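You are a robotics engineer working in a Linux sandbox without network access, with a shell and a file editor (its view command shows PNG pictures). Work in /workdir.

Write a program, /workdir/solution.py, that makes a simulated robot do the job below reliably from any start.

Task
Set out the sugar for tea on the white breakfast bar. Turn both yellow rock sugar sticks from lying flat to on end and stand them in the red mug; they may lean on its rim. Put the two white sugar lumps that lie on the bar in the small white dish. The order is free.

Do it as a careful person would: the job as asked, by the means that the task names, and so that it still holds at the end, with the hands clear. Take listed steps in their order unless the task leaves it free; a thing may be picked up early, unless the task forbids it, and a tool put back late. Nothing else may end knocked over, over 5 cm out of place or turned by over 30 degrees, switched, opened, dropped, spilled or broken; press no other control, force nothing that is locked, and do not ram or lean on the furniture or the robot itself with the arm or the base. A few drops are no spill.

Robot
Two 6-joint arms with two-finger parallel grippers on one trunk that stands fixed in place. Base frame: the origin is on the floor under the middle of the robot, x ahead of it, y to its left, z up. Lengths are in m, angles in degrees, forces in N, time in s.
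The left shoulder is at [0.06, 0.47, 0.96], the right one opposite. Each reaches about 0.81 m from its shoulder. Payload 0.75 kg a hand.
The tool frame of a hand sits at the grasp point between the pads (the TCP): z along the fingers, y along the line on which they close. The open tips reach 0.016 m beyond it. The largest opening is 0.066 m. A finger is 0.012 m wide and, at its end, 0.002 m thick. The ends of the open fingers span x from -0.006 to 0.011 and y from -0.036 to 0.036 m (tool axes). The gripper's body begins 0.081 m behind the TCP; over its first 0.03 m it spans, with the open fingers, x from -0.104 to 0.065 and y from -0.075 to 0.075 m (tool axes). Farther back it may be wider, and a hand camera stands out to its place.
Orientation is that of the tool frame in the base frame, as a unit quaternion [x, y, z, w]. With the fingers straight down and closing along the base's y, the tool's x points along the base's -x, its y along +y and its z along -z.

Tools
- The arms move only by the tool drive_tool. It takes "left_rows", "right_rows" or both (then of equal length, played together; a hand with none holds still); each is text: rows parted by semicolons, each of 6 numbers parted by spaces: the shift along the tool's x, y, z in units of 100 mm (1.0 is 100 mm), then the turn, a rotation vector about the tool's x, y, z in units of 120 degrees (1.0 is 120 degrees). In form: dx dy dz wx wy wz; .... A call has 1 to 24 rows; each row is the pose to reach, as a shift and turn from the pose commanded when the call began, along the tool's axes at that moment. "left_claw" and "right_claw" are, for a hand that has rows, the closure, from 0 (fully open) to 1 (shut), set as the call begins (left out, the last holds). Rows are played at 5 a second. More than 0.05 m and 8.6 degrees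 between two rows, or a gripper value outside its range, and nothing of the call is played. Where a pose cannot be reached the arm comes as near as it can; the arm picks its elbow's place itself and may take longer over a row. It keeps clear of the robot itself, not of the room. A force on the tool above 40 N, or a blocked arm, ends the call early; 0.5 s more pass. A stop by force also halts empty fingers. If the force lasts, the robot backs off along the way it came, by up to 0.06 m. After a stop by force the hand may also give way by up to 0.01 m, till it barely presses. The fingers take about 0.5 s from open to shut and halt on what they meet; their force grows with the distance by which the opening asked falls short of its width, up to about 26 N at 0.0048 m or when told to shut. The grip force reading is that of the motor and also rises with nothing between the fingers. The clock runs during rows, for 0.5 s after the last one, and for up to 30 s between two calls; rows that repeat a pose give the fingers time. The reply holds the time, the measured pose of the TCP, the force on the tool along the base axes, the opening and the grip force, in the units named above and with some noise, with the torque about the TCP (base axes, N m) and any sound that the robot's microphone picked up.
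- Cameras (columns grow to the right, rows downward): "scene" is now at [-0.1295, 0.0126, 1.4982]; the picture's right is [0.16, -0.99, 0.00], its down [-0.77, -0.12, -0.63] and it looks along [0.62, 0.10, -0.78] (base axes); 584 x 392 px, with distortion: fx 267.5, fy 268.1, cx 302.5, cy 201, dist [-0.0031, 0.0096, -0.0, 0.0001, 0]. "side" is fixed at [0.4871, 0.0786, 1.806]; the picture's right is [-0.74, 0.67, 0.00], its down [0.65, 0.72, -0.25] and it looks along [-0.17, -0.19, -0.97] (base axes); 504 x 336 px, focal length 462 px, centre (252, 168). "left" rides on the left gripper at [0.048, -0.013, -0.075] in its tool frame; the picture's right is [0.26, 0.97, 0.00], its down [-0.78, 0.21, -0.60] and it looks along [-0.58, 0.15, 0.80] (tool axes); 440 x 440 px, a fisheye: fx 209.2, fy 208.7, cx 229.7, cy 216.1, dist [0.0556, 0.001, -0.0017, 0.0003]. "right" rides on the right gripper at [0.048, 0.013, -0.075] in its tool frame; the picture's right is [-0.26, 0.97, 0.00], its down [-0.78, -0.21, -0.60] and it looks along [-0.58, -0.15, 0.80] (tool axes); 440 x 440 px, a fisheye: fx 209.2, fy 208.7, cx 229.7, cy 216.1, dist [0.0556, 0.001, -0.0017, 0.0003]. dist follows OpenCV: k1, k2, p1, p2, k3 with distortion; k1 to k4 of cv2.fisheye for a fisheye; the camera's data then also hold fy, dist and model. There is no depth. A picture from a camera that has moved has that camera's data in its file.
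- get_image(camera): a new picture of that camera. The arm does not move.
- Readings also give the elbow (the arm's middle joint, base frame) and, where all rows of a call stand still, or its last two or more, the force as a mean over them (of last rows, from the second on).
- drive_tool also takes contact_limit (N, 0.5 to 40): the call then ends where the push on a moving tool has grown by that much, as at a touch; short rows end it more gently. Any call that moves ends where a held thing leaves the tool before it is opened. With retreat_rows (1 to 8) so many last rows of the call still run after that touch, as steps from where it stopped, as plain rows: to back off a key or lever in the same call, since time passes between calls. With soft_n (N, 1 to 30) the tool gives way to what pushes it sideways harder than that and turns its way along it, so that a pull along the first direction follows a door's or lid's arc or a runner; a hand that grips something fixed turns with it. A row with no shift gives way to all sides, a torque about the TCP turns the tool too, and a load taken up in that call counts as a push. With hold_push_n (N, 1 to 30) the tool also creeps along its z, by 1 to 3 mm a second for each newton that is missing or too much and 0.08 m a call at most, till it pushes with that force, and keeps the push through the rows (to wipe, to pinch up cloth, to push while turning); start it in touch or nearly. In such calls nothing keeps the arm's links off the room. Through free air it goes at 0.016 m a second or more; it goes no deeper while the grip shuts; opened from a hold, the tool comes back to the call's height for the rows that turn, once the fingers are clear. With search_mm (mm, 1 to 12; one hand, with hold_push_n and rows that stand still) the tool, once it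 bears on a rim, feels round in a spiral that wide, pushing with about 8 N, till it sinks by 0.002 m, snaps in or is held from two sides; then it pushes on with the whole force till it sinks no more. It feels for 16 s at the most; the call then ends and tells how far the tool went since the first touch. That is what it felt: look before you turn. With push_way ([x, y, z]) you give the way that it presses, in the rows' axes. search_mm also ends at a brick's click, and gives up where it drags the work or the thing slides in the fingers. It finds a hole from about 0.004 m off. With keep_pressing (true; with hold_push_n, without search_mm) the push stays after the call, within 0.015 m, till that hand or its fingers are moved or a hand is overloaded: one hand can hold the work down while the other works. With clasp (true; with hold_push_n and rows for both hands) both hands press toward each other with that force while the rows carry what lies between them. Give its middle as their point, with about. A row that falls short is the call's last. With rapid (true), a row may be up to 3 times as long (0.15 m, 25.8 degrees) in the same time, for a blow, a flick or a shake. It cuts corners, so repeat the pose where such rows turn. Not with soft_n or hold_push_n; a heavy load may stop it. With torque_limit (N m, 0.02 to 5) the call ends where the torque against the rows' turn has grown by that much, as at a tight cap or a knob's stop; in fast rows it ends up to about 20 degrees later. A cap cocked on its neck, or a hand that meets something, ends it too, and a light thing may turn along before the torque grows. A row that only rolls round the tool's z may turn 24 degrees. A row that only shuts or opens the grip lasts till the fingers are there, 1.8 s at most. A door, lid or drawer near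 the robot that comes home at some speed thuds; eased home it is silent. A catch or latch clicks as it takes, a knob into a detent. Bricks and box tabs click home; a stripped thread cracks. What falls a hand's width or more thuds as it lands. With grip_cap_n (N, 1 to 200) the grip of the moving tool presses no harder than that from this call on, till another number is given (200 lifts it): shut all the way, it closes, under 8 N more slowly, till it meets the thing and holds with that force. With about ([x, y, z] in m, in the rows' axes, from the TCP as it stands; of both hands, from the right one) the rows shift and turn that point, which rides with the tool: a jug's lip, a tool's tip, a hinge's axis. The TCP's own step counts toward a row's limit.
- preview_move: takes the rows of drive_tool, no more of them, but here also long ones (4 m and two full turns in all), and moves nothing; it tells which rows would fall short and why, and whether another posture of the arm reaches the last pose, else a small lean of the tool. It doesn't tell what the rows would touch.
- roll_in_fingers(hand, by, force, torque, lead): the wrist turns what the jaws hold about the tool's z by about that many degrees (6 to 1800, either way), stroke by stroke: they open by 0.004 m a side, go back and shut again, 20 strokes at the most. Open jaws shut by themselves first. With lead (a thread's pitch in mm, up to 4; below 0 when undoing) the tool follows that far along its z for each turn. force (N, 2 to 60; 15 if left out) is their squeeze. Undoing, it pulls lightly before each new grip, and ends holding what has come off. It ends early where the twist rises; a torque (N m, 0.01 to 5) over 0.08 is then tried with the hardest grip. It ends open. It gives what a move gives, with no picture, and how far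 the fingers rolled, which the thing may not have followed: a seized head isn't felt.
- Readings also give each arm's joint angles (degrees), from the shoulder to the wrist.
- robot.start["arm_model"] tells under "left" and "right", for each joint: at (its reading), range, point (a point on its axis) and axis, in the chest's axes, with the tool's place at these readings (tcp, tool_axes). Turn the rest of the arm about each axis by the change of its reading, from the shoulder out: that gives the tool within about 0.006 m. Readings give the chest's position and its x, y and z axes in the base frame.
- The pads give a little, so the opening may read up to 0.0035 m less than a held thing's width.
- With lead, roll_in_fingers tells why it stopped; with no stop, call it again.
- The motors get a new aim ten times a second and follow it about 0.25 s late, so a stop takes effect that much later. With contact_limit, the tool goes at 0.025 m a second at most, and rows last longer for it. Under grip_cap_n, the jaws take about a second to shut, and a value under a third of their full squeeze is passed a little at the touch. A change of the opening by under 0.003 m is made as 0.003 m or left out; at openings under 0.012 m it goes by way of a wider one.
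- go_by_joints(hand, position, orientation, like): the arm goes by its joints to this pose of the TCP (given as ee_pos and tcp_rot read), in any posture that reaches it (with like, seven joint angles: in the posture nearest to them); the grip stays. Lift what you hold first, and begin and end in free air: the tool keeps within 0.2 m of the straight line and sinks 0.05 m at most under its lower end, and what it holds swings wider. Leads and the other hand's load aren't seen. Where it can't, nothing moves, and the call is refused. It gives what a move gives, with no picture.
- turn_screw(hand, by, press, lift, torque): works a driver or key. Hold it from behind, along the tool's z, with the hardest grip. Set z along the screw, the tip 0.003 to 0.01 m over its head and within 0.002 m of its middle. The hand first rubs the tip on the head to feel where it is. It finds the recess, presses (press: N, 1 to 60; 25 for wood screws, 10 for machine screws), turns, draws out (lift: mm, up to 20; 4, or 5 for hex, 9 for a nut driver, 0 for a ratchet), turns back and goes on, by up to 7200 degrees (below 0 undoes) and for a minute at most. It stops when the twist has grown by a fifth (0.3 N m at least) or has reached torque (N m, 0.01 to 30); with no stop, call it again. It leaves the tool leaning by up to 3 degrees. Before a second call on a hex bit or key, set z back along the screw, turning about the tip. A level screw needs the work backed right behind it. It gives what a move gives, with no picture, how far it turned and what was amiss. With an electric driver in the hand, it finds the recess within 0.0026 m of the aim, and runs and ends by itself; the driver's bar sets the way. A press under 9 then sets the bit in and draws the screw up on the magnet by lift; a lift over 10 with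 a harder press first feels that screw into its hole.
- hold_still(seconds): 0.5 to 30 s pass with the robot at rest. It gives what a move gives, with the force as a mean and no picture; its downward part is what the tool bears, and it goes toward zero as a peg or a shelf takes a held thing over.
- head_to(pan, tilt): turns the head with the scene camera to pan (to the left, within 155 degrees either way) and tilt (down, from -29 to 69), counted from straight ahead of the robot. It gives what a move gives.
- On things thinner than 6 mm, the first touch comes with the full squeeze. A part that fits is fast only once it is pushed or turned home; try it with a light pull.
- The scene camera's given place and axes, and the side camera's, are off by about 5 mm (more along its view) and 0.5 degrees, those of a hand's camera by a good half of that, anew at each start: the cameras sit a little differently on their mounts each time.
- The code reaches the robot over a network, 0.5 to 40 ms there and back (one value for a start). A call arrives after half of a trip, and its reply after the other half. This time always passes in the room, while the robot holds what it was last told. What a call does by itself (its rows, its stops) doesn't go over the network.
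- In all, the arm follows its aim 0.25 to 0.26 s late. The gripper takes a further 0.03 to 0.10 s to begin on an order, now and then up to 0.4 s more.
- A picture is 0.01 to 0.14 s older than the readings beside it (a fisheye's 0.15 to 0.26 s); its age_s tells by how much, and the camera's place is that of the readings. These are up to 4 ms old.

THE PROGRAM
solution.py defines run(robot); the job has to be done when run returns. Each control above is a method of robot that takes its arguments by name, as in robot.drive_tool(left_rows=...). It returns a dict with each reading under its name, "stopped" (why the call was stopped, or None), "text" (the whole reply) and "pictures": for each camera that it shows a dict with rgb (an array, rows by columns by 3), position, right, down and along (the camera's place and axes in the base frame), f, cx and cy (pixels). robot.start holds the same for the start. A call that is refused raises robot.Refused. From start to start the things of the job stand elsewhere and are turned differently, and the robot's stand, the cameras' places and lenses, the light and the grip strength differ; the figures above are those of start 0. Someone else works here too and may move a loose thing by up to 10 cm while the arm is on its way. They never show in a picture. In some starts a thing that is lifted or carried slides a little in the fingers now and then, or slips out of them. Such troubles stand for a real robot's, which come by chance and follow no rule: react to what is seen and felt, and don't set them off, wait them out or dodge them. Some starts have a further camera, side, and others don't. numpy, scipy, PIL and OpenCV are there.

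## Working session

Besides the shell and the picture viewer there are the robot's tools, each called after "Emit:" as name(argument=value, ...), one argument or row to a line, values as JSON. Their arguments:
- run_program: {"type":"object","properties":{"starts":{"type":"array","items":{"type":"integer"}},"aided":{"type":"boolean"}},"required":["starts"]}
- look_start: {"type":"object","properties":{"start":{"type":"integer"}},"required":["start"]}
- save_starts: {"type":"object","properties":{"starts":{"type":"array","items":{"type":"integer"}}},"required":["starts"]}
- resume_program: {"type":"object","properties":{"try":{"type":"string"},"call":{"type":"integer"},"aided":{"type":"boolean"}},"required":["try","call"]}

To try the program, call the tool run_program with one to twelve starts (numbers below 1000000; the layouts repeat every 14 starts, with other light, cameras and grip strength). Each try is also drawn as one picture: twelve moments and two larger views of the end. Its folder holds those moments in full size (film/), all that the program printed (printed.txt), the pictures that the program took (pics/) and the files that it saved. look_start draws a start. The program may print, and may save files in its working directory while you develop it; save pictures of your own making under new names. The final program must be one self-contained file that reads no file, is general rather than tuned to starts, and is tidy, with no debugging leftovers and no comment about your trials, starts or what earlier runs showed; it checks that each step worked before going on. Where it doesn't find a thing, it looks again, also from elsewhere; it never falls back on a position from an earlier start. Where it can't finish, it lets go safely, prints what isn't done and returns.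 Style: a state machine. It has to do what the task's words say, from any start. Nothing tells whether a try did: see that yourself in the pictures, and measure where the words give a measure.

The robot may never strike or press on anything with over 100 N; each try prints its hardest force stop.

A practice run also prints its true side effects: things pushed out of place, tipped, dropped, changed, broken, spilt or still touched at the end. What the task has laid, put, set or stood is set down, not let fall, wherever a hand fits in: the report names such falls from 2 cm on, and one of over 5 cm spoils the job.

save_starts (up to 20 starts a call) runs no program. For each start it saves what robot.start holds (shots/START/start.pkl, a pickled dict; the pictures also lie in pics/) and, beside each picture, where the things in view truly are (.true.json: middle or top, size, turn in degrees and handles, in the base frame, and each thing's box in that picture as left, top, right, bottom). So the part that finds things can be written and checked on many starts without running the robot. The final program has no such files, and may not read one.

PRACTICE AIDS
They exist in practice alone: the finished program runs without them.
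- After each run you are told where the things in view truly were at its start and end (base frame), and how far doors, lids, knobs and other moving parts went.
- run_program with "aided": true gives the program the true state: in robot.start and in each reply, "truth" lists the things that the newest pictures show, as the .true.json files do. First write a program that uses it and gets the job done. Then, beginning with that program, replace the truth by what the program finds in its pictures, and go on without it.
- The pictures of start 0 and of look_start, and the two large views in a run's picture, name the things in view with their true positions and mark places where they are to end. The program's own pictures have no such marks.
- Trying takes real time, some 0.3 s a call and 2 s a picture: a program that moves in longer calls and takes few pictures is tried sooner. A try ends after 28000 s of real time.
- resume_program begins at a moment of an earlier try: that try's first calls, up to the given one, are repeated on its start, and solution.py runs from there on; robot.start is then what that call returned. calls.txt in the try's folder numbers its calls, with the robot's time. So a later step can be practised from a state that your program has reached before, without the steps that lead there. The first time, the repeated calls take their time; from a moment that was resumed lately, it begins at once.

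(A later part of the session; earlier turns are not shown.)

```bash
cd /workdir && cat src/c_world.py src/d_arm.py
```

```text
# ---------------------------------------------------------------- the map

HANDS = ("left", "right")
BAR_HEIGHT = 0.895
WORK_CENTRE, WORK_HALF = np.array([0.52, 0.0]), 0.40
LEVELS = {"mug": MUG_HEIGHT, "dish": DISH_HEIGHT, "lump": LUMP_HEIGHT, "stick": SUGAR_SIDE / 2}
MIDDLE_HEIGHT = {"lump": LUMP_HEIGHT / 2, "stick": SUGAR_SIDE / 2}
HANDLE_WAYS = np.arange(36) * 10 * DEG

# Layout of the filter's state. An arm has six joint offsets and a shift and tilt of its base;
# a camera has a shift and a turn; a thing has x, y and its yaw.
ARM_SLOT, CAMERA_SLOT = {"left": 0, "right": 11}, {"left": 22, "right": 28, None: 34}
BAR_SLOT, THING_SLOT = 40, 41
ARM_SIGMA = np.r_[np.array([1.5, 0.5, 0.6, 3.3, 2.0, 3.0]) * DEG, 0.007, 0.007, 0.005, [0.5 * DEG] * 2]
ARM_DRIFT = np.array([0.01, 0.015, 0.015, 0.04, 0.04, 0.04]) * DEG
HAND_CAMERA_SIGMA = np.r_[[0.003] * 3, [0.3 * DEG] * 3]
HEAD_CAMERA_SIGMA = np.r_[0.005, 0.005, 0.008, [0.5 * DEG] * 3]
BAR_SIGMA, MID_REACH, MID_REACH_SIGMA = 0.0015, np.array([0.4, 0.0, 0.04]), 0.003

NEW_SCORE = {"mug": 0.36, "dish": 0.75, "lump": 0.85, "stick": 0.0}  # to believe a sighting in a new place
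SHIFTED = 0.008  # a thing found this far from its place has been moved


@dataclass(eq=False)
class Thing:
    """`place` is lost, bar, hand or home; once put in its vessel, `rest` holds its points from that foot."""
    kind: str
    slot: int
    place: str = "lost"
    rest: np.ndarray = None
    failures: int = 0


def jacobian(function, x, step=1e-5):
    value = function(x)
    return value, np.stack([(function(x + d) - value) / step for d in step * np.eye(len(x))], -1)


class World:
    """Kalman filter over the things' places, the bar's height and the errors of arms and cameras."""

    def __init__(self, models):
        self.models = models
        kinds = ("mug", "dish", "lump", "lump", "stick", "stick")
        self.things = [Thing(kind, THING_SLOT + 3 * i) for i, kind in enumerate(kinds)]
        self.mug, self.dish, self.pieces = self.things[0], self.things[1], self.things[2:]
        sigma = np.r_[ARM_SIGMA, ARM_SIGMA, HAND_CAMERA_SIGMA, HAND_CAMERA_SIGMA, HEAD_CAMERA_SIGMA,
                      BAR_SIGMA, np.zeros(3 * len(kinds))]
        self.x, self.cov = np.zeros(len(sigma)), np.diag(sigma ** 2)
        self.x[BAR_SLOT] = BAR_HEIGHT
        self.located, self.ghosts, self.outline = set(), [], None
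        self.handle_doubt = np.zeros(len(HANDLE_WAYS))
        for hand, model in models.items():  # in the middle of its reach, an arm reads its TCP's place well
            middle = model.shoulder + MID_REACH
            read = model.joints(middle, tool_axes(0, 0))
            self.absorb(lambda x: (self.tool(hand, read, x)[0] - middle) / MID_REACH_SIGMA)

    @property
    def bar_z(self):
        return self.x[BAR_SLOT]

    def xy(self, thing):
        return self.x[thing.slot:thing.slot + 2].copy()

    def yaw(self, thing):
        return self.x[thing.slot + 2]

    def foot(self, thing):
        return at_height(self.xy(thing), self.bar_z)

    def frame(self, piece):
        return self.foot(piece) + UP * MIDDLE_HEIGHT[piece.kind], rot(2, self.yaw(piece))

    def vessel(self, piece):
        return self.mug if piece.kind == "stick" else self.dish

    def placed(self, kind=None, place="bar"):
        return [t for t in self.things if t.place == place and kind in (None, t.kind)]

    def obstacles(self):
        return [t for t in self.things if t.place == "bar" or t.rest is not None]

    def stick_points(self, stick):
        """Sugar end, neck and handle end of a stick that lies on the bar or stands in the mug."""
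        if stick.rest is not None:
            return self.foot(self.mug) + stick.rest
        along = np.array([-SUGAR_LENGTH / 2, SUGAR_LENGTH / 2, HANDLE_END])[:, None]
        return at_height(self.xy(stick) + unit(self.yaw(stick)) * along, self.bar_z + SUGAR_SIDE / 2)

    def middle(self, thing):
        if thing.kind == "stick":
            return self.stick_points(thing)[::2].mean(0)
        if thing.rest is not None:
            return self.foot(self.dish) + thing.rest
        return self.foot(thing) + UP * LEVELS[thing.kind] / 2

    def marks(self, thing):
        """The points that a picture has to show for a thing on the bar to be measured."""
        level = self.foot(thing) + UP * LEVELS[thing.kind]
        if thing.kind == "stick":
            outline = box_corners([-0.037, 0, 0.037], [-0.014, 0.014], [0])
            return carried(level, rot(2, self.yaw(thing)), np.r_[outline, [[0.05, 0, 0], [0.07, 0, 0]]])
        return circle(level, {"mug": MUG_INNER, "dish": DISH_RIM, "lump": 0.018}[thing.kind], 12)

    def handle_points(self, ways):
        shape = np.stack([MUG_HANDLE[:, 0], 0 * MUG_HANDLE[:, 0], MUG_HANDLE[:, 1]], -1)
        return carried(self.foot(self.mug), rot(2, ways), shape)

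    def handle_ways(self):
        return HANDLE_WAYS[self.handle_doubt < self.handle_doubt.min() + 0.45]

    def margin_on_bar(self, xy):
        """How far inside the bar's outline these places lie (m)."""
        edges = np.roll(self.outline, -1, 0) - self.outline
        inward = edges[:, ::-1] * [-1, 1] / norm(edges)[:, None]
        return ((np.asarray(xy)[..., None, :2] - self.outline) * inward).sum(-1).min(-1)

    def offsets(self, hand, x=None):
        """True joint angles less read ones."""
        return (self.x if x is None else x)[ARM_SLOT[hand]:][:6]

    def chain(self, hand, x=None):
        """The arm's kinematics from its true base."""
        own = (self.x if x is None else x)[ARM_SLOT[hand]:]
        return self.models[hand].reseated(own[6:9], own[9:11])

    def tool(self, hand, read, x):
        """The tool's true pose at these joint readings, under the state x."""
        return self.chain(hand, x).pose(read + self.offsets(hand, x))

    def mount(self, view, x):
        """The camera's true pose on what carries it, under the state x."""
        error, (pos, axes) = x[CAMERA_SLOT[view.hand]:][:6], view.mount
        return pos + axes @ error[:3], axes @ Rotation.from_rotvec(error[3:]).as_matrix()

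    def set_camera(self, view, x):
        """Give the view the pose that its camera has under the state x."""
        view.pos, view.axes = self.mount(view, x)
        if view.hand is not None:
            pos, axes = self.tool(view.hand, view.posture, x)
            view.pos, view.axes = pos + axes @ view.pos, axes @ view.axes

    def put(self, thing, xy, yaw=0.0, sigma=0.02):
        """Enter a thing anew. For mug and dish the third entry corrects the radius."""
        ring, slots = thing.kind in RINGS, thing.slot + np.arange(3)
        self.cov[slots], self.cov[:, slots] = 0, 0
        self.cov[slots, slots] = np.square([sigma, sigma, 0.0004 if ring else 0.3])
        self.x[slots] = *xy[:2], 0.0 if ring else yaw
        thing.place, thing.rest = "bar", None

    def absorb(self, misfit):
        """Iterated update on residuals in standard deviations; outliers weigh less."""
        x = self.x
        for turn in range(4):
            r, slope = jacobian(misfit, x)
            weight = 1 / np.hypot(1, r / 2.5) if turn else np.ones(len(r))
            r, slope = r * weight, slope * weight[:, None]
            gain = np.linalg.solve(slope @ self.cov @ slope.T + np.eye(len(r)), slope @ self.cov).T
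            x = self.x - gain @ (r + slope @ (self.x - x))
        cov = self.cov - gain @ slope @ self.cov
        self.x, self.cov = x, (cov + cov.T) / 2

    def misfit(self, view, pairs, x):
        self.set_camera(view, x)
        parts = []
        for thing, seen in pairs:
            xy, third, z = x[thing.slot:thing.slot + 2], x[thing.slot + 2], x[BAR_SLOT] + LEVELS[thing.kind]
            centre, outline = (view.on_plane(rays, z)[..., :2] - xy for rays in (seen.centre, seen.outline))
            if thing.kind in RINGS:
                sigma = (0.0002 + 0.3 * seen.grain) * np.sqrt(len(outline) / 6)
                parts.append((norm(outline) - RINGS[thing.kind][1] - third) / sigma)
            elif thing.kind == "lump":
                turn = wrap(bearing(outline[0] - outline[1]) - third, np.pi / 2)
                parts += [centre / (0.0003 + 0.4 * seen.grain), [turn / (0.03 + 60 * seen.grain)]]
            else:
                sigma = (0.0003 + 0.3 * seen.grain) * np.sqrt(len(outline) / 2 + 1)
                parts += [centre / (0.0008 + 0.6 * seen.grain + 0.001 * view.slant(at_height(seen.xy, z))),
                          outline @ unit(third + np.pi / 2) / sigma]
                if seen.end is not None:
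                    length = (view.on_plane(seen.end, z)[:2] - xy) @ unit(third)
                    parts.append([(length - HANDLE_END) / (0.001 + seen.grain)])
        return np.concatenate(parts)

    def innovation(self, view, things, rays):
        """How far these rays miss the things' middles, and the covariance of that."""
        def miss(x):
            self.set_camera(view, x)
            return np.concatenate([view.on_plane(ray, x[BAR_SLOT] + LEVELS[t.kind])[:2] - x[t.slot:t.slot + 2]
                                   for t, ray in zip(things, rays)])

        r, slope = jacobian(miss, self.x)
        self.set_camera(view, self.x)
        return r, slope @ self.cov @ slope.T

    def body(self, thing):
        """Convex parts that make up a thing, each as a set of points."""
        if thing.kind == "stick":
            return stick_body(self.stick_points(thing))
        foot = self.foot(thing)
        if thing is self.mug:
            return [np.r_[circle(foot, MUG_OUTER), circle(foot + UP * MUG_HEIGHT, MUG_OUTER)]]
        return [np.r_[circle(foot, DISH_FLAT + 0.004), circle(foot + UP * DISH_HEIGHT, DISH_RIM)]]

    def hidden(self, view, kind):
        """Pixels in which another thing shows rather than one of this kind."""
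        covers = {"mug": [], "dish": self.placed("mug"), "stick": self.placed("mug"),
                  "lump": self.placed("mug") + self.placed("dish")}[kind]
        mask = view.held.copy()
        for thing in covers + self.placed("stick", "home") * (kind != "mug"):
            for part in self.body(thing):
                mask |= view.silhouette(part, 2)
        return mask

    def detect(self, view, kind, centre, half, scales=(1.0,)):
        hidden = self.hidden(view, kind)
        if kind in RINGS:
            found = find_ring(kind, view, centre, half, self.bar_z, hidden, scales)
        else:
            found = (find_lumps if kind == "lump" else find_sticks)(view, centre, half, self.bar_z, hidden)
        return [s for s in found if s.sure and view.resolves(kind, at_height(s.xy, self.bar_z + LEVELS[kind]))]

    def in_view(self, view, thing):
        """Whether the thing would have to show in this picture if it were where the map has it."""
        marks = self.marks(thing)
        free = sample(view.clear * ~self.hidden(view, thing.kind), view.project(marks))
        return view.resolves(thing.kind, marks.mean(0)) and free.mean() > (0.7 if thing.kind in RINGS else 0.95)

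    def match(self, view):
        """The largest set of sightings near the things' places that one camera pose explains."""
        options, rough = [], False
        for thing in self.placed():
            middle = self.foot(thing) + UP * LEVELS[thing.kind]
            if not view.resolves(thing.kind, middle):
                continue
            spread = np.sqrt(self.innovation(view, [thing], [(middle - view.pos) @ view.axes])[1].trace())
            rough |= spread > 0.008
            found = self.detect(view, thing.kind, middle[:2], min(0.008 + 2.5 * spread, 0.07),
                                (0.9, 0.95, 1.0, 1.05, 1.1) if spread > 0.008 else (1.0,))
            options += [(thing, seen) for seen in sorted(found, key=lambda s: norm(s.xy - middle[:2]))[:2]
                        if thing.kind != "stick" or np.cos(seen.yaw - self.yaw(thing)) > 0.95]
        if not options:
            return [], False
        r, cov = self.innovation(view, [t for t, _ in options], [s.centre for _, s in options])
        cov += np.diag(np.repeat([0.001 + 0.6 * s.grain + 0.002 * (t.kind == "stick") for t, s in options], 2) ** 2)

        def merit(chosen):
            pairs = itertools.combinations([options[i] for i in chosen], 2)
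            if any(a is b or (a.kind == b.kind and norm(s.xy - t.xy) < 0.008) for (a, s), (b, t) in pairs):
                return -np.inf
            rows = np.array([2 * i + k for i in chosen for k in (0, 1)], int)
            return 16 * len(chosen) - r[rows] @ np.linalg.solve(cov[np.ix_(rows, rows)], r[rows])

        subsets = (c for n in range(7) for c in itertools.combinations(range(len(options)), n))
        return [options[i] for i in max(subsets, key=merit)], rough

    def credible(self, view, found):
        """Whether a sighting is good enough to enter a thing in a new place."""
        coarse = view.hand is None
        if coarse and any(kind == found.kind and norm(xy - found.xy) < 0.015 for kind, xy in self.ghosts):
            return False
        margin = (0.02 if coarse else 0.003) if found.kind == "lump" else 0.0
        return found.score > NEW_SCORE[found.kind] and self.margin_on_bar(found.xy) > margin

    def discover(self, view, seen):
        """Enter sightings that no known thing explains; returns the things entered and how far each moved."""
        shifts, centre, half = {}, WORK_CENTRE, WORK_HALF
        if view.hand is not None:
            centre, half = view.pos[:2] + view.axes[:2, 2] * 0.1, 0.22
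        for kind in LEVELS:
            wanted = [t for t in self.things if t.kind == kind and t not in seen and (
                t.place == "lost" or (t.place == "bar" and (kind != "lump" or self.in_view(view, t))))]
            for found in sorted(self.detect(view, kind, centre, half) if wanted else [], key=lambda s: -s.score):
                explained = any(norm(self.xy(t) - found.xy) < 0.013 for t in self.placed(kind) if t not in wanted)
                if not wanted or explained or not self.credible(view, found):
                    continue
                thing = min(wanted, key=lambda t: norm(self.xy(t) - found.xy) if t.place == "bar" else 0.13)
                wanted.remove(thing)
                shift = norm(self.xy(thing) - found.xy) if thing.place == "bar" else np.inf
                if view.hand is not None or shift > SHIFTED:
                    self.put(thing, found.xy, found.yaw)
                    self.absorb(lambda x: self.misfit(view, [(thing, found)], x))
                    self.set_camera(view, self.x)
                    shifts[thing] = shift
        return shifts

    def carve_handle(self, view):
        """Rule out the ways in which the mug's handle would show where nothing red is."""
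        uv = view.project(self.handle_points(HANDLE_WAYS))
        red = cv2.dilate((redness(view.rgb) > 0.2).astype(np.float32), disc(5))
        free = view.clear * ~self.hidden(view, "dish")
        self.handle_doubt += (sample(free * (1 - red), uv) > 0.5).mean(1)

    def locate(self, view):
        """Tie a hand's camera to its fingertips."""
        place = locate_camera(view, *view.mount, view.opening)
        if place is not None:
            tips = (FINGERTIPS - place) @ view.mount[1]

            def misfit(x):
                pos, axes = self.mount(view, x)
                return (pos + axes @ tips - FINGERTIPS) / [0.0005, 0.0004, 0.0007]

            self.absorb(misfit)
            self.located.add(view.hand)

    def observe(self, view):
        """Refine the map with one picture; returns the things seen and those found somewhere new."""
        if view.hand is not None:
            joints = ARM_SLOT[view.hand] + np.arange(6)
            self.cov[joints, joints] += ARM_DRIFT ** 2
            if view.opening > MAX_OPENING - 0.002 and view.hand not in self.located:
                self.locate(view)
        self.set_camera(view, self.x)
        prior = self.x, self.cov
        for _ in range(2):
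            pairs, rough = self.match(view)
            if pairs:
                self.x, self.cov = prior
                self.absorb(lambda x: self.misfit(view, pairs, x))
                self.set_camera(view, self.x)
            if not rough:
                break
        seen = [thing for thing, _ in pairs]
        shifts = self.discover(view, seen) if seen or view.hand is None or not rough else {}
        seen, moved = seen + list(shifts), [thing for thing in shifts if shifts[thing] > SHIFTED]
        if self.mug in moved:
            self.handle_doubt[:] = 0
        if self.mug in seen:
            self.carve_handle(view)
        return seen, moved

    def bring_home(self, piece, pos, axes):
        """Enter a piece that was let go in its vessel with its middle and axes so."""
        off = pos - self.foot(self.vessel(piece))
        if piece.kind == "stick":
            end = at_height(off - axes[:, 0] * SUGAR_LENGTH / 2, MUG_FLOOR)
            piece.rest = end + np.outer([0, SUGAR_LENGTH, STICK_LENGTH], UP)
        else:
            piece.rest = at_height(off, DISH_FLOOR + LUMP_HEIGHT / 2)
        piece.place = "home"

    def contents(self, view, vessel):
        """The pieces that this picture shows in the vessel, each as its `rest`."""
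        return (find_standing if vessel is self.mug else find_dished)(view, self.foot(vessel))

    def fill(self, vessel, rests):
        """Enter these as all that the vessel holds; a piece put there but not among them is lost."""
        free = [t for t in self.pieces if self.vessel(t) is vessel and t.place in ("home", "lost")]
        for index, piece in enumerate(sorted(free, key=lambda t: t.rest is None)):
            piece.place, piece.rest = ("home", rests[index]) if index < len(rests) else ("lost", piece.rest)

    def mug_stands(self, view):
        """Whether the mug's wall shows red wherever this picture should have it."""
        foot = self.foot(self.mug)
        way, height = grid(bearing(view.pos - foot) + np.linspace(-50, 50, 9) * DEG, np.linspace(0.03, 0.075, 5))
        uv = view.project(foot + at_height(unit(way) * MUG_OUTER, height))
        free = sample(view.clear, uv) > 0.5
        return (sample(redness(view.rgb), uv) > 0.15)[free].sum() >= 0.6 * free.sum()

# ---------------------------------------------------------------- the arms

BRISK, EASY, SLOW = (0.03, 6 * DEG), (0.018, 5 * DEG), (0.006, 2 * DEG)  # shift and turn of one row
FRICTION = np.array([0.12, 0.9, 0.3, 0.15, 0.15, 0.15]) * DEG  # how far each joint trails its command
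SHOULDER_SAG, SHOULDER_BALANCE = 4.0 * DEG, 0.33  # per metre of lever arm, and the lever with none


class Halted(Exception):
    """A move or the check after it has failed."""


def turn_between(a, b):
    return Rotation.from_matrix(b @ np.swapaxes(a, -1, -2)).as_rotvec()


class Arm:
    """Moves one arm. Postures and poses passed in and out are true ones, as the map reckons them."""

    def __init__(self, robot, world, hand):
        self.robot, self.world, self.hand, self.model = robot, world, hand, world.models[hand]
        self.take(robot.start)
        self.command = self.read_pose
        self.way, self.trim = np.zeros(6), np.zeros(6)
        self.mount = View(robot.start["pictures"][hand], tool=self.read_pose).mount

    def take(self, reply):
        def reading(name):
            return np.array(reply[f"{self.hand}_{name}"], float)

        self.read_pose = reading("ee_pos"), Rotation.from_quat(reading("tcp_rot")).as_matrix()
        coarse = np.delete(reading("joint angles"), 2) * DEG
        fine = self.model.joints(*self.read_pose, coarse)
        self.read = fine if np.abs(fine - coarse).max() < 3 * DEG else coarse
        self.opening = float(reading("grip_width"))

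    @property
    def chain(self):
        return self.world.chain(self.hand)

    @property
    def posture(self):
        return self.read + self.world.offsets(self.hand)

    @property
    def pose(self):
        return self.chain.pose(self.posture)

    def picture(self):
        picture = self.robot.get_image(camera=self.hand)["pictures"][self.hand]
        return View(picture, self.hand, self.read, self.read_pose, self.opening)

    def play(self, poses, **options):
        """Send commanded poses as rows. After a stop the command is set anew and Halted raised."""
        for first in range(0, len(poses), 24):
            (pos, axes), part = self.command, poses[first:first + 24]
            rows = [np.r_[(p - pos) @ axes * 10, turn_between(axes, a) @ axes / (120 * DEG)] for p, a in part]
            text = ";".join(" ".join(f"{value:.5f}" for value in row) for row in rows)
            reply = self.robot.drive_tool(**{f"{self.hand}_rows": text}, **options)
            self.take(reply)
            self.command = part[-1]
            astray = (norm(self.read_pose[0] - self.command[0]) > 0.04
                      or norm(turn_between(self.read_pose[1], self.command[1])) > 8 * DEG)
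            if reply["stopped"] or astray:
                self.resume()
                raise Halted(reply["stopped"] or "the arm fell short")

    def resume(self):
        self.command = pos, axes = self.read_pose
        self.way[:] = 0
        self.take(self.robot.go_by_joints(hand=self.hand, position=pos.tolist(), like=np.insert(
            self.read / DEG, 2, 0).tolist(), orientation=Rotation.from_matrix(axes).as_quat().tolist()))

    def aim(self, posture):
        """The command that brings the joints to rest at this posture, given the way they last moved."""
        command = posture - self.world.offsets(self.hand) + self.trim + FRICTION * self.way
        command[1] -= SHOULDER_SAG * (self.model.lever(posture) - SHOULDER_BALANCE)
        return self.model.pose(command)

    def claw(self, opening):
        return {} if opening is None else {f"{self.hand}_claw": float(np.clip(1 - opening / MAX_OPENING, 0, 1))}

    def follow(self, path, pace, opening=None, rest=2):
        """Run through a dense path of postures, easing in and out, and come to rest."""
        pos, axes = self.chain.pose(path)
        steps = np.max([norm(np.diff(pos, axis=0)) / pace[0], norm(turn_between(axes[:-1], axes[1:])) / pace[1],
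                        np.abs(np.diff(path, axis=0)).max(1) / (1.5 * pace[1])], 0)
        length = np.r_[0, np.cumsum(steps + 1e-9)]
        count = int(length[-1] + 2.3)
        speed = np.minimum(np.minimum(np.arange(count) + 1, count - np.arange(count)) * 0.35, 1)
        poses, last = [], path[0]
        for station in np.cumsum(speed) / speed.sum() * length[-1]:
            posture = np.array([np.interp(station, length, column) for column in path.T])
            self.way = np.clip(self.way + (posture - last) / (0.25 * DEG), -1, 1)
            poses.append(self.aim(posture))
            last = posture
        self.play(poses + poses[-1:] * rest, **self.claw(opening))
        if rest:
            self.trim = np.clip(self.trim + 0.6 * (path[-1] - self.posture), -DEG, DEG)

    def glide(self, pos, axes, pace):
        """Move the tool along a straight line."""
        (start, turned), share = self.pose, np.linspace(0, 1, 12)[:, None]
        turns = Rotation.from_rotvec(turn_between(turned, axes) * share).as_matrix() @ turned
        path = self.chain.joints(start + (pos - start) * share, turns, self.posture)
        if np.isnan(path).any():
            raise Halted("out of reach")
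        self.follow(path, pace)

    def settle(self, pos, axes, within=0.0012):
        """Take out what is left of the error, sparing the shoulder, which sticks."""
        for _ in range(3):
            now = self.pose
            if norm(now[0] - pos) < within:
                break

            def error(q):
                there = self.chain.pose(q)
                return np.r_[(there[0] - pos) / 0.0005, turn_between(axes, there[1]) / DEG]

            r, slope = jacobian(error, self.posture)
            reluctance = np.diag(1 / (np.array([3, 0.25, 1, 2, 2, 3]) * DEG) ** 2)
            change = -np.linalg.solve(slope.T @ slope + reluctance, slope.T @ r)
            way = np.where(np.abs(change) > 0.2 * FRICTION, np.sign(change), self.way)
            command = self.model.joints(*self.command, self.read) + change + 0.7 * FRICTION * (way - self.way)
            self.way = way
            self.play([self.model.pose(command)] * 2)

    def grip(self, opening, **options):
        self.play([self.command] * 5, **self.claw(opening), **options)
```

```bash
cd /workdir && cat src/e_plan.py
```

```text
# ---------------------------------------------------------------- planning

FINGER_BALLS = [  # place along the finger, radius, places across it
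    (0.014, 0.002, (0.0, 0.0035, 0.007)), (0.009, 0.003, (-0.001, 0.007)), (0.002, 0.0045, (-0.003, 0.007)),
    (-0.008, 0.007, (-0.005, 0.006)), (-0.02, 0.010, (-0.007, 0.005)), (-0.035, 0.014, (-0.01, 0.006)),
    (-0.055, 0.016, (-0.016, 0.015)), (-0.07, 0.016, (-0.016, 0.015))]
BODY_BALLS = np.array(
    [(x, y, -0.09, 0.023) for x in (-0.01, 0.01) for y in (-0.062, -0.031, 0, 0.031, 0.062)]
    + [(0.053, 0, -0.087, 0.024), (-0.05, 0, -0.11, 0.028), (-0.095, 0, -0.123, 0.044)]
    + [(0, 0, z, 0.046) for z in (-0.13, -0.17, -0.21, -0.25)])

# Pieces in their own axes: the origin is the sugar's middle, x runs along a stick to its handle.
SUGAR_BOX = {"lump": box_corners(*np.outer([LUMP_SIDE, LUMP_SIDE, LUMP_HEIGHT], [-0.5, 0.5])),
             "stick": box_corners(*np.outer([SUGAR_LENGTH, SUGAR_SIDE, SUGAR_SIDE], [-0.5, 0.5]))}
STICK_LINE = np.outer([-SUGAR_LENGTH / 2, SUGAR_LENGTH / 2, HANDLE_END], [1, 0, 0])
SUGAR_RADIUS = 0.0105
PIECE_BALLS = {"lump": np.array([(0, 0, 0, SUGAR_RADIUS)]),
               "stick": np.array([(x, 0, 0, SUGAR_RADIUS) for x in np.linspace(-0.023, 0.023, 6)]
                                 + [(x, 0, 0, WOOD_RADIUS) for x in np.linspace(0.037, HANDLE_END, 9)])}

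WALLS = {"mug": np.array([[MUG_INNER + 0.002, 0], [MUG_INNER + 0.002, MUG_HEIGHT - 0.002]]),
         "dish": np.array([[DISH_FLAT + 0.002, 0.002], [DISH_RIM - 0.001, DISH_HEIGHT - 0.002]])}
EXTENT, FAR = {"mug": 0.08, "dish": 0.05, "lump": 0.011, "stick": 0.08}, 0.04

TIP_GAP, HOVER, LIFT, DROP = {"lump": 0.003, "stick": 0.0015}, 0.03, 0.04, 0.003
RELAY_COST = 7.0


class NoWay(Exception):
    """No free path or posture was found."""


@dataclass
class Hold:
    """A piece in the hand: its own axes in those of the tool, and the width that the jaws hold."""
    piece: Thing
    pos: np.ndarray
    axes: np.ndarray
    width: float

    def points(self, shape):
        return carried(self.pos, self.axes, shape)

    def balls(self):
        balls = PIECE_BALLS[self.piece.kind]
        return np.c_[self.points(balls[:, :3]), balls[:, 3]]

    def frame(self, tool):
        """The piece's middle and axes for a pose of the tool."""
        return tool[0] + tool[1] @ self.pos, tool[1] @ self.axes

    def body(self, tool):
        if self.piece.kind == "stick":
            return stick_body(carried(*self.frame(tool), STICK_LINE))
        return [carried(*self.frame(tool), 1.3 * SUGAR_BOX["lump"])]

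    def matches(self, opening):
        """Whether jaws that stopped at this opening can be holding the piece."""
        return 0.2 * self.width < opening < self.width + 0.006

    def refit(self, views, tool):
        """Follow a stick that has swung or slid between the pads."""
        swing, slide, sink = grid(np.r_[0, -9:0:3, 2:30:2, 30:100:4] * DEG, np.array([0, -3, 3, 6, 10, 15]) * 0.001,
                                  np.array([0, -3, 3]) * 0.001)
        along, pivot = self.axes[:, 0], FINGERTIPS - [0, 0, 0.007]
        pivot = self.pos + along * ((pivot - self.pos) @ along)
        shift = self.pos - pivot - along * slide[:, None] - self.axes[:, 2] * sink[:, None]
        pos, axes = pivot + apply(rot(1, -swing), shift), rot(1, -swing) @ self.axes
        bodies = carried(*tool, carried(pos, axes, SUGAR_BOX["stick"]))
        fit = sum(sugar_cover(view, bodies) * (1 if view.hand else 0.15) for view in views)
        fit -= 0.025 * np.sqrt(np.abs(swing) / 0.1 + np.abs(slide) / 0.004 + np.abs(sink) / 0.002)
        self.pos, self.axes = pos[fit.argmax()], axes[fit.argmax()]


@dataclass
class Stroke:
    """A straight way down to grasp or to let go, and the way out again."""
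    cost: float
    pos: np.ndarray
    axes: np.ndarray
    entry: np.ndarray
    exit: np.ndarray
    opening: float
    hold: Hold
    final: bool = True
    frame: tuple = None


def hand_balls(opening, hold=None):
    fingers = [(x, side * (opening / 2 + radius), z, radius)
               for side in (-1, 1) for z, radius, across in FINGER_BALLS for x in across]
    return np.concatenate([fingers, BODY_BALLS] + ([hold.balls()] if hold else []))


def shortfall(value, wanted):
    return np.maximum(1 - value / wanted, 0) ** 2


def cheapest(costs, extra, batch=60):
    """Near the least of costs + extra(indices), and its index; `extra` is worked out as far as needed."""
    order = np.argsort(costs)[:np.isfinite(costs).sum()]
    best = np.inf, None
    for first in range(0, len(order), batch):
        part = order[first:first + batch]
        if costs[part[0]] >= best[0] - 0.3:
            break
        totals = costs[part] + extra(part)
        if totals.min() < best[0]:
            best = totals.min(), part[totals.argmin()]
    return best


def grips(kind, any_end):
    """Ways to take a piece: cost, turn and skew of the hand, tilt, place along it, width, opening."""
    if kind == "lump":
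        turn, skew, tilt, spare = grid(np.arange(4) * 90, [0, -12, 12], np.arange(-20, 51, 10), [0.02, 0.012])
        cost = (tilt / 30) ** 2 + (skew / 12) ** 2 + 0.3 * (spare < 0.02)
        station, width = 0 * spare, 0 * spare + LUMP_SIDE
    else:
        turn, skew, tilt, station, spare = grid(
            [0, 180] if any_end else [0], [0, -5, 5, -10, 10], np.arange(-40, 41 if any_end else 11, 5),
            [0.0, 0.05, 0.075] if any_end else [0.068, 0.08, 0.093], [0.022, 0.013])
        width = np.where(station > 0, 2 * WOOD_RADIUS, SUGAR_SIDE)
        ideal = (0, 0.05) if any_end else (-28, 0.068)
        cost = (((tilt - ideal[0]) / 22) ** 2 + (skew / 7) ** 2 + 10 * np.abs(station - ideal[1])
                + 0.3 * (spare < 0.02))
    return cost, turn * DEG, skew * DEG, tilt * DEG, station, width, width + spare


def grip_pose(kind, turn, tilt, station):
    """The tool in the piece's axes, with the fingertips just off the bar."""
    axes = tool_axes(turn, tilt)
    height = MIDDLE_HEIGHT[kind] + 0.001 * (kind == "lump")
    depth = (height - TIP_GAP[kind] - np.ptp(TIP_X) / 2 * np.abs(np.sin(tilt))) / np.cos(tilt)
    pad = np.stack([station, 0 * station, 0 * station + height - MIDDLE_HEIGHT[kind]], -1)
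    return pad - apply(axes, FINGERTIPS) + axes[..., 2] * depth[..., None], axes


class Planner:
    """Chooses grasps, set-downs, viewpoints and paths for one arm, all by least cost."""

    def __init__(self, world, arm):
        self.world, self.arm = world, arm
        self.low, self.high = self.chain.limits[:, 0] + 3 * DEG, self.chain.limits[:, 1] - 3 * DEG
        self.low[2:5] = self.chain.crook + 13 * DEG, -120 * DEG, 12 * DEG
        self.high[3] = 120 * DEG
        self.dice = np.random.default_rng(0)

    @property
    def chain(self):
        return self.arm.chain

    def strain(self, q):
        """Zero where the joints have room; infinite at full stretch, at a stop, with the wrist
        straight, or where the gripper would meet the forearm."""
        read = q - self.world.offsets(self.arm.hand)
        room = np.minimum(read - self.low, self.high - read)
        cost = (shortfall(room, np.array([5, 6, 22, 25, 18, 5]) * DEG) * [2, 3, 4, 2, 2, 2]).sum(-1)
        off_forearm = 0.096 + 0.095 * np.sin(q[..., 4]) * np.cos(q[..., 5]) + 0.077 * np.cos(q[..., 4])
        return np.where((room > 0).all(-1) & (off_forearm > 0), cost + 2 * shortfall(off_forearm, 0.015), np.inf)

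    def variety(self, piece, count):
        """Costs that keep the arm from repeating just what has failed with this piece."""
        return piece.failures * self.dice.random(count)

    def azimuth(self, point):
        return bearing(point[:2] - self.chain.shoulder[:2])

    def facing(self, point):
        """An easy posture that points the hand toward a place."""
        azimuth = self.azimuth(point)
        reach = np.clip(norm(point[:2] - self.chain.shoulder[:2]), 0.35, 0.58)
        pos = at_height(self.chain.shoulder[:2] + unit(azimuth) * reach, self.world.bar_z + 0.13)
        return self.chain.joints(pos, tool_axes(azimuth, 25 * DEG))

    def distance_to(self, thing, points):
        world = self.world
        if thing.kind == "stick":
            end, neck, tip = world.stick_points(thing)
            inset = (neck - end) * 0.12
            return np.minimum(segment_distance(points, end + inset, neck - inset) - SUGAR_RADIUS,
                              segment_distance(points, neck, tip) - WOOD_RADIUS)
        if thing.kind == "lump":
            return norm(points - world.middle(thing)) - SUGAR_RADIUS
        off = points - world.foot(thing)
        section = np.stack([norm(off[:, :2]), off[:, 2]], -1)
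        gap = segment_distance(section, *WALLS[thing.kind]) - 0.002
        if thing is world.mug:
            aside = np.abs(wrap(HANDLE_WAYS[:, None] - world.handle_ways())).min(1) - 5 * DEG
            aside = np.interp(bearing(off), HANDLE_WAYS, np.maximum(aside, 0), period=2 * np.pi)
            turned = at_height(section[:, :1] * unit(aside), off[:, 2])
            gap = np.min([gap] + [norm(turned - [out, 0, up]) - 0.008 for out, up in MUG_HANDLE], 0)
        return gap

    def distance(self, points, radii):
        """From each set of balls to the nearest thing, up to FAR."""
        gaps, radii = np.full(points.shape[:-1], FAR), np.broadcast_to(radii, points.shape[:-1])
        for thing in self.world.obstacles():
            close = norm(points - self.world.middle(thing)) - radii < EXTENT[thing.kind] + FAR
            gaps[close] = np.minimum(gaps[close], self.distance_to(thing, points[close]) - radii[close])
        return gaps.min(-1)

    def clearance(self, q, opening, hold=None):
        """For each posture, how far arm, hand and load stay from the things and from the bar."""
        balls = hand_balls(opening, hold)
        elbow, wrist, pos, axes = self.chain.frames(q)
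        forearm = wrist[..., None, :] + (elbow - wrist)[..., None, :] * np.array([[0.2], [0.4], [0.6]])
        points = np.concatenate([carried(pos, axes, balls[:, :3]), forearm], -2)
        radii = np.r_[balls[:, 3], [0.045] * 3]
        return self.distance(points, radii), (points[..., 2] - radii).min(-1) - self.world.bar_z

    def crowding(self, q, opening, hold=None, wanted=0.012):
        """Cost of coming near things or bar along each line of postures."""
        things, bar = (gap.min(-1) for gap in self.clearance(q, opening, hold))
        return np.where((things > 0) & (bar > -0.004), 8 * shortfall(things, wanted), np.inf)

    def lines(self, pos, axes, shift, count):
        """Postures from each pose along a straight shift."""
        way = np.asarray(shift)[..., None, :] * np.linspace(0, 1, count)[:, None]
        return self.chain.joints(pos[..., None, :] + way, axes[..., None, :, :])

    def top_of(self, stroke):
        return self.chain.joints(stroke.pos + stroke.entry, stroke.axes)

    def put_in_vessel(self, hold, near=None):
        """The best set-down in mug or dish. The first piece goes to the far side, out of the way;
        a stick enters nearer the mug's middle than where it will stand."""
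        world, kind = self.world, hold.piece.kind
        foot = world.foot(world.vessel(hold.piece))
        swing = np.array([0, -15, 15, -30, 30, -50, 50, -70, 70, -90, 90])
        spots = np.r_[[np.zeros(3)], circle(np.zeros(3), 0.013, 12)]
        if kind == "stick":
            spots, aside = np.r_[spots, circle(np.zeros(3), 0.017, 12)], 0.017 * unit(45 * DEG)
            swing, lean, spot, inward, drop = grid(swing, [0, 5, -5, 9, 15, 22], range(len(spots)), [1, 0.5, 0], [DROP])
            tilt = np.pi / 2 - np.arctan2(-hold.axes[2, 0], -hold.axes[0, 0]) - lean * DEG
            cost, rise, floor = (lean / 9) ** 2, MUG_HEIGHT - MUG_FLOOR + 0.018, MUG_FLOOR
            anchor, opening, wanted = hold.points(STICK_LINE)[0], hold.width + 0.014, 0.009
        else:
            swing, tilt, spot, inward, drop = grid(swing, np.r_[-10:30:10, 30:71:5] * DEG, range(len(spots)), [0],
                                                   [DROP, 0.007, 0.011, 0.016])
            level, aside = (tool_axes(0, tilt) @ hold.axes)[:, 2, 2], np.array([0.013, 0])
            cost = 3 * (1 - level) + tilt ** 2 + ((drop - DROP) / 0.005) ** 2
            rise, floor = DISH_HEIGHT + 0.008, DISH_FLOOR
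            anchor, opening, wanted = hold.pos, hold.width + 0.009, 0.006
        if not world.placed(kind, "home"):
            cost = cost + 200 * norm(np.c_[spots[spot, 0], np.abs(spots[spot, 1])] - aside)
        azimuth = self.azimuth(foot)
        axes, spot = tool_axes(azimuth + swing * DEG, tilt), apply(rot(2, azimuth), spots[spot])
        pos = foot + spot - apply(axes, anchor)
        pos[:, 2] += foot[2] + floor + drop - carried(pos, axes, hold.points(SUGAR_BOX[kind]))[..., 2].min(1)
        entry = UP * (rise - drop[:, None]) - spot * inward[:, None]
        exits = -axes[..., 2] * 0.045 if kind == "stick" else entry
        load, ends = hold.balls(), self.lines(pos, axes, entry, 2)
        cost = (cost + (swing / 70) ** 2 + self.strain(ends).max(1) + self.variety(hold.piece, len(cost))
                + 3 * shortfall(self.distance(carried(pos, axes, load[:, :3]), load[:, 3]), wanted))
        if kind == "stick":
            mouth = foot + spot * (1 - 0.8 * inward[:, None]) + UP * (MUG_HEIGHT - 0.005)
            cost += 10 * shortfall(self.distance(mouth[:, None], SUGAR_RADIUS), 0.02)
        if near is not None:
            cost += np.nan_to_num(norm(ends[:, 1] - near)) / (100 * DEG)

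        def crowding(i):
            down = self.lines(pos[i], axes[i], entry[i], 7 if kind == "stick" else 3)
            out = self.lines(pos[i], axes[i], exits[i], 3)
            free = np.isfinite(self.strain(down).max(1) + self.strain(out).max(1)
                               + self.crowding(down, hold.width, hold))
            return np.where(free, np.maximum(self.crowding(down, hold.width, None, wanted),
                                             self.crowding(out, opening, None, wanted)), np.inf)

        cost, k = cheapest(cost, crowding)
        return k is not None and Stroke(cost, pos[k], axes[k], entry[k], exits[k], opening, hold)

    def hold_for(self, piece, turn, tilt, station, width):
        pos, axes = grip_pose(piece.kind, turn * (piece.kind == "stick"), tilt, station)
        return Hold(piece, -pos @ axes, axes.T, width)

    def ease(self, piece, places, yaws):
        """For a piece lying at each place and yaw, the cost of taking it home in one go."""
        cost, turn, skew, tilt, station, width, _ = grips(piece.kind, False)
        best = np.full(len(places), np.inf)
        for k in np.flatnonzero((skew == 0) & (station == station.min()))[::2]:
            put = self.put_in_vessel(self.hold_for(piece, turn[k], tilt[k], station[k], width[k]))
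            if put:
                pos, axes = grip_pose(piece.kind, turn[k], tilt[k], station[k])
                q = self.lines(places + apply(rot(2, yaws), pos), rot(2, yaws) @ axes, UP * LIFT, 2)
                best = np.minimum(best, cost[k] + put.cost + self.strain(q).max(1))
        return best

    def put_on_bar(self, hold, places, yaws, onward):
        """The best of these places to lay the piece flat, given the cost of going on from each."""
        axes = rot(2, yaws) @ hold.axes.T
        pos = places + UP * 0.002 - apply(axes, hold.pos)
        down, opening = self.lines(pos, axes, UP * LIFT, 3), hold.width + 0.016
        cost, k = cheapest(onward + self.strain(down).max(1), lambda i: self.crowding(down[i], opening, hold, 0.03))
        return k is not None and Stroke(cost + RELAY_COST, pos[k], axes[k], UP * LIFT, UP * LIFT, opening, hold, False)

    def pick(self, piece, sequel, any_end=False):
        """The best grasp, counting the cost of the set-down that `sequel` finds for it."""
        cost, turn, skew, tilt, station, width, opening = grips(piece.kind, any_end)
        pos, axes = grip_pose(piece.kind, turn + skew, tilt, station)
        middle, frame = self.world.frame(piece)
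        pos, axes = middle + apply(frame, pos), frame @ axes
        down = self.lines(pos, axes, UP * LIFT, 4)
        holds = [self.hold_for(piece, *grip) for grip in zip(turn, tilt, station, width)]
        cost = cost + self.strain(down).max(1) + 0.1 * np.nan_to_num(down[:, 0, 5]) ** 2
        cost += self.variety(piece, len(cost))
        for gap in np.unique(opening):
            fit = np.flatnonzero((opening == gap) & np.isfinite(cost))
            cost[fit] += self.crowding(down[fit], gap, None, 0.009)
        known = {}

        def later(part):
            key = holds[part[0]].pos.round(4).tobytes()
            if key not in known:
                put = sequel(holds[part[0]])
                known[key] = put.cost if put else np.inf
            return known[key]

        piece.place = "hand"
        cost, k = cheapest(cost, later, batch=1)
        piece.place = "bar"
        return k is not None and Stroke(cost, pos[k], axes[k], UP * HOVER, UP * LIFT, opening[k], holds[k],
                                        not any_end, self.world.frame(piece))

    def follow_piece(self, grasp):
        """The same grasp at the piece's newest place, or False if it is not free there."""
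        old, new = grasp.frame, self.world.frame(grasp.hold.piece)
        turn = new[1] @ old[1].T
        grasp = replace(grasp, pos=new[0] + turn @ (grasp.pos - old[0]), axes=turn @ grasp.axes, frame=new)
        down = self.lines(grasp.pos, grasp.axes, grasp.exit, 4)
        return np.isfinite(self.strain(down).max() + self.crowding(down, grasp.opening)) and grasp

    def visible(self, pos, axes, points, balls):
        """Which points the hand's camera sees from each pose, past its fingers, load and the mug."""
        lens, sight = self.arm.mount[0], self.arm.mount[1][:, 2]
        camera = pos + apply(axes, lens)
        rays = points - camera[:, None]
        local = rays @ axes / norm(rays)[..., None]
        blocks = balls[balls[:, 2] > -0.06]
        reach = norm(blocks[:, :3] - lens)
        covered = local @ (blocks[:, :3] - lens).T / reach > np.cos((blocks[:, 3] + 0.003) / reach)
        seen = (local @ sight > np.cos(53 * DEG)) & ~covered.any(-1)
        for share in np.linspace(0.1, 0.7, 7) if self.world.mug.place == "bar" else []:
            off = points - rays * share - self.world.foot(self.world.mug)
            seen &= (norm(off[..., :2]) > MUG_OUTER + 0.005) | (off[..., 2] > MUG_HEIGHT)
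        return seen

    def best_view(self, pos, axes, cost, points, opening, hold=None, height=0.0):
        """Of these poses, the posture that best shows the points and keeps off things and bar."""
        q = self.chain.joints(pos, axes)
        cost = cost + self.strain(q) + 12 * (1 - self.visible(pos, axes, points, hand_balls(opening, hold)).mean(1))

        def danger(part):
            things, bar = self.clearance(q[part], opening, hold)
            low = 10 * shortfall(bar, height) if height else 0
            return np.where((things > 0.008) & (bar > 0.015), 5 * shortfall(things, FAR) + low, np.inf)

        k = cheapest(np.nan_to_num(cost, nan=np.inf, posinf=np.inf), danger)[1]
        if k is None:
            raise NoWay("no viewpoint")
        return q[k]

    def vantage(self, points, near, hold=None, tried=()):
        """A posture close to `near`, and away from camera places tried, with a wide view of the points."""
        world, middle = self.world, points.mean(0)
        opening = hold.width if hold else MAX_OPENING
        swing, nod, ahead, aside, reach = grid(
            np.array([0, -20, 20, -45, 45, -75, 75]) * DEG, np.array([0, -15, 15, -30, 30, -45, 45]) * DEG,
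            [0.05, -0.2], [0, -0.4, 0.4], [0.13, 0.155, 0.18, 0.22, 0.27, 0.33])
        axes = rot(2, swing) @ self.chain.pose(near)[1] @ rot(1, -nod)
        aim = apply(axes, np.stack([ahead, aside, np.ones_like(ahead)], -1))
        camera = middle - aim / norm(aim)[:, None] * reach[:, None]
        pos = camera - apply(axes, self.arm.mount[0])
        slant = norm(aim[:, :2]) / np.maximum(-aim[:, 2], 0.01)
        others = np.array([world.foot(t) + UP * LEVELS[t.kind] for t in world.placed()]).reshape(-1, 3)
        company = self.visible(pos, axes, others, hand_balls(opening, hold)) & (norm(others - middle) < 0.25)
        cost = 1.5 * slant ** 2 + 8 * reach + norm(self.chain.joints(pos, axes) - near) / ((35 if hold else 50) * DEG)
        cost += sum(8 * shortfall(norm(camera - earlier), 0.16) for earlier in tried) - 0.3 * company.sum(1)
        if hold:
            load = pos + apply(axes, hold.pos)
            cost += 8 * shortfall(world.margin_on_bar(load), 0.08) + 40 * load[:, 2]
        return self.best_view(pos, axes, cost, points, opening, hold, 0 if hold else 0.11)

    def close_view(self, grasp, points):
        """A posture just over a grasp, turned like it, that shows the points."""
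        back, up = grid([0, 0.015, 0.03, 0.05, 0.07, -0.02], [HOVER, 0.045, 0.06])
        level = at_height(unit(bearing(grasp.axes[:, 0])), 0.0)
        pos = grasp.pos + back[:, None] * level + up[:, None] * UP
        return self.best_view(pos, np.tile(grasp.axes, (len(pos), 1, 1)), 20 * np.abs(back) + 30 * up,
                              points, grasp.opening)

    def route(self, goal, opening, hold=None):
        """A free path to a posture. A load stays low and over bare bar; an empty hand goes far only high up."""
        start, t = self.arm.posture, np.linspace(0, 1, 41)[:, None]
        share = t * t * (3 - 2 * t)
        plain = start + (goal - start) * share
        pos, axes = self.chain.pose(plain)
        anchor = apply(axes, hold.pos if hold else FINGERTIPS)
        curved = pos + anchor
        straight = curved[0] + (curved[-1] - curved[0]) * share
        inward = at_height(-unit(self.azimuth(straight[20])), 0.0)
        bend, lift, pull, dodge = (a[:, None, None] for a in grid(
            [0, 1], [0, 0.02, 0.045, 0.08, 0.13], [0, 0.05, 0.11, -0.05], [0, -0.06, 0.06]))
        bump = np.sin(np.minimum(4 * np.minimum(t, 1 - t), 1) * np.pi / 2)
        ways = (straight + bend * (curved - straight) + bump * lift * UP
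                + np.sin(np.pi * share) * (pull * inward + dodge * np.cross(UP, inward)))
        paths = self.chain.joints(ways - anchor, axes, plain)
        inner = self.strain(paths[:, 3:-3])
        cost = (inner.mean(1) + 12 * norm(np.diff(ways, axis=1)).sum(1)
                + np.where(np.abs(np.diff(paths, axis=1)).max((1, 2)) < 20 * DEG, 0, np.inf))
        if hold:
            cost += 10 * shortfall(self.world.margin_on_bar(ways), 0.08).mean(1) + 15 * lift.ravel()
            for thing in self.world.placed():
                cost += 4 * shortfall(norm((ways - self.world.middle(thing))[..., :2]), 0.1).mean(1)
        ends = np.minimum(*self.clearance(plain[[0, -1]], opening, hold))
        allowed = np.minimum(ends + 0.25 * norm(ways[..., None, :] - curved[[0, -1]]), 0.025).min(-1)

        def danger(part):
            things, bar = self.clearance(paths[part], opening, hold)
            lack = np.maximum(allowed[part] - np.minimum(things, bar), 0).max(1)
            touch = (np.minimum(things, bar) < np.minimum(ends.min() - 0.002, 0.006)).any(1)
            low = 0 if hold else 25 * norm(curved[-1, :2] - curved[0, :2]) * shortfall(bar, 0.11).mean(1)
            return np.where(touch, np.inf, (lack / 0.004) ** 2 + low)

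        k = cheapest(cost, danger, batch=15)[1]
        if k is None:
            raise NoWay("no free path")
        return paths[k]
```

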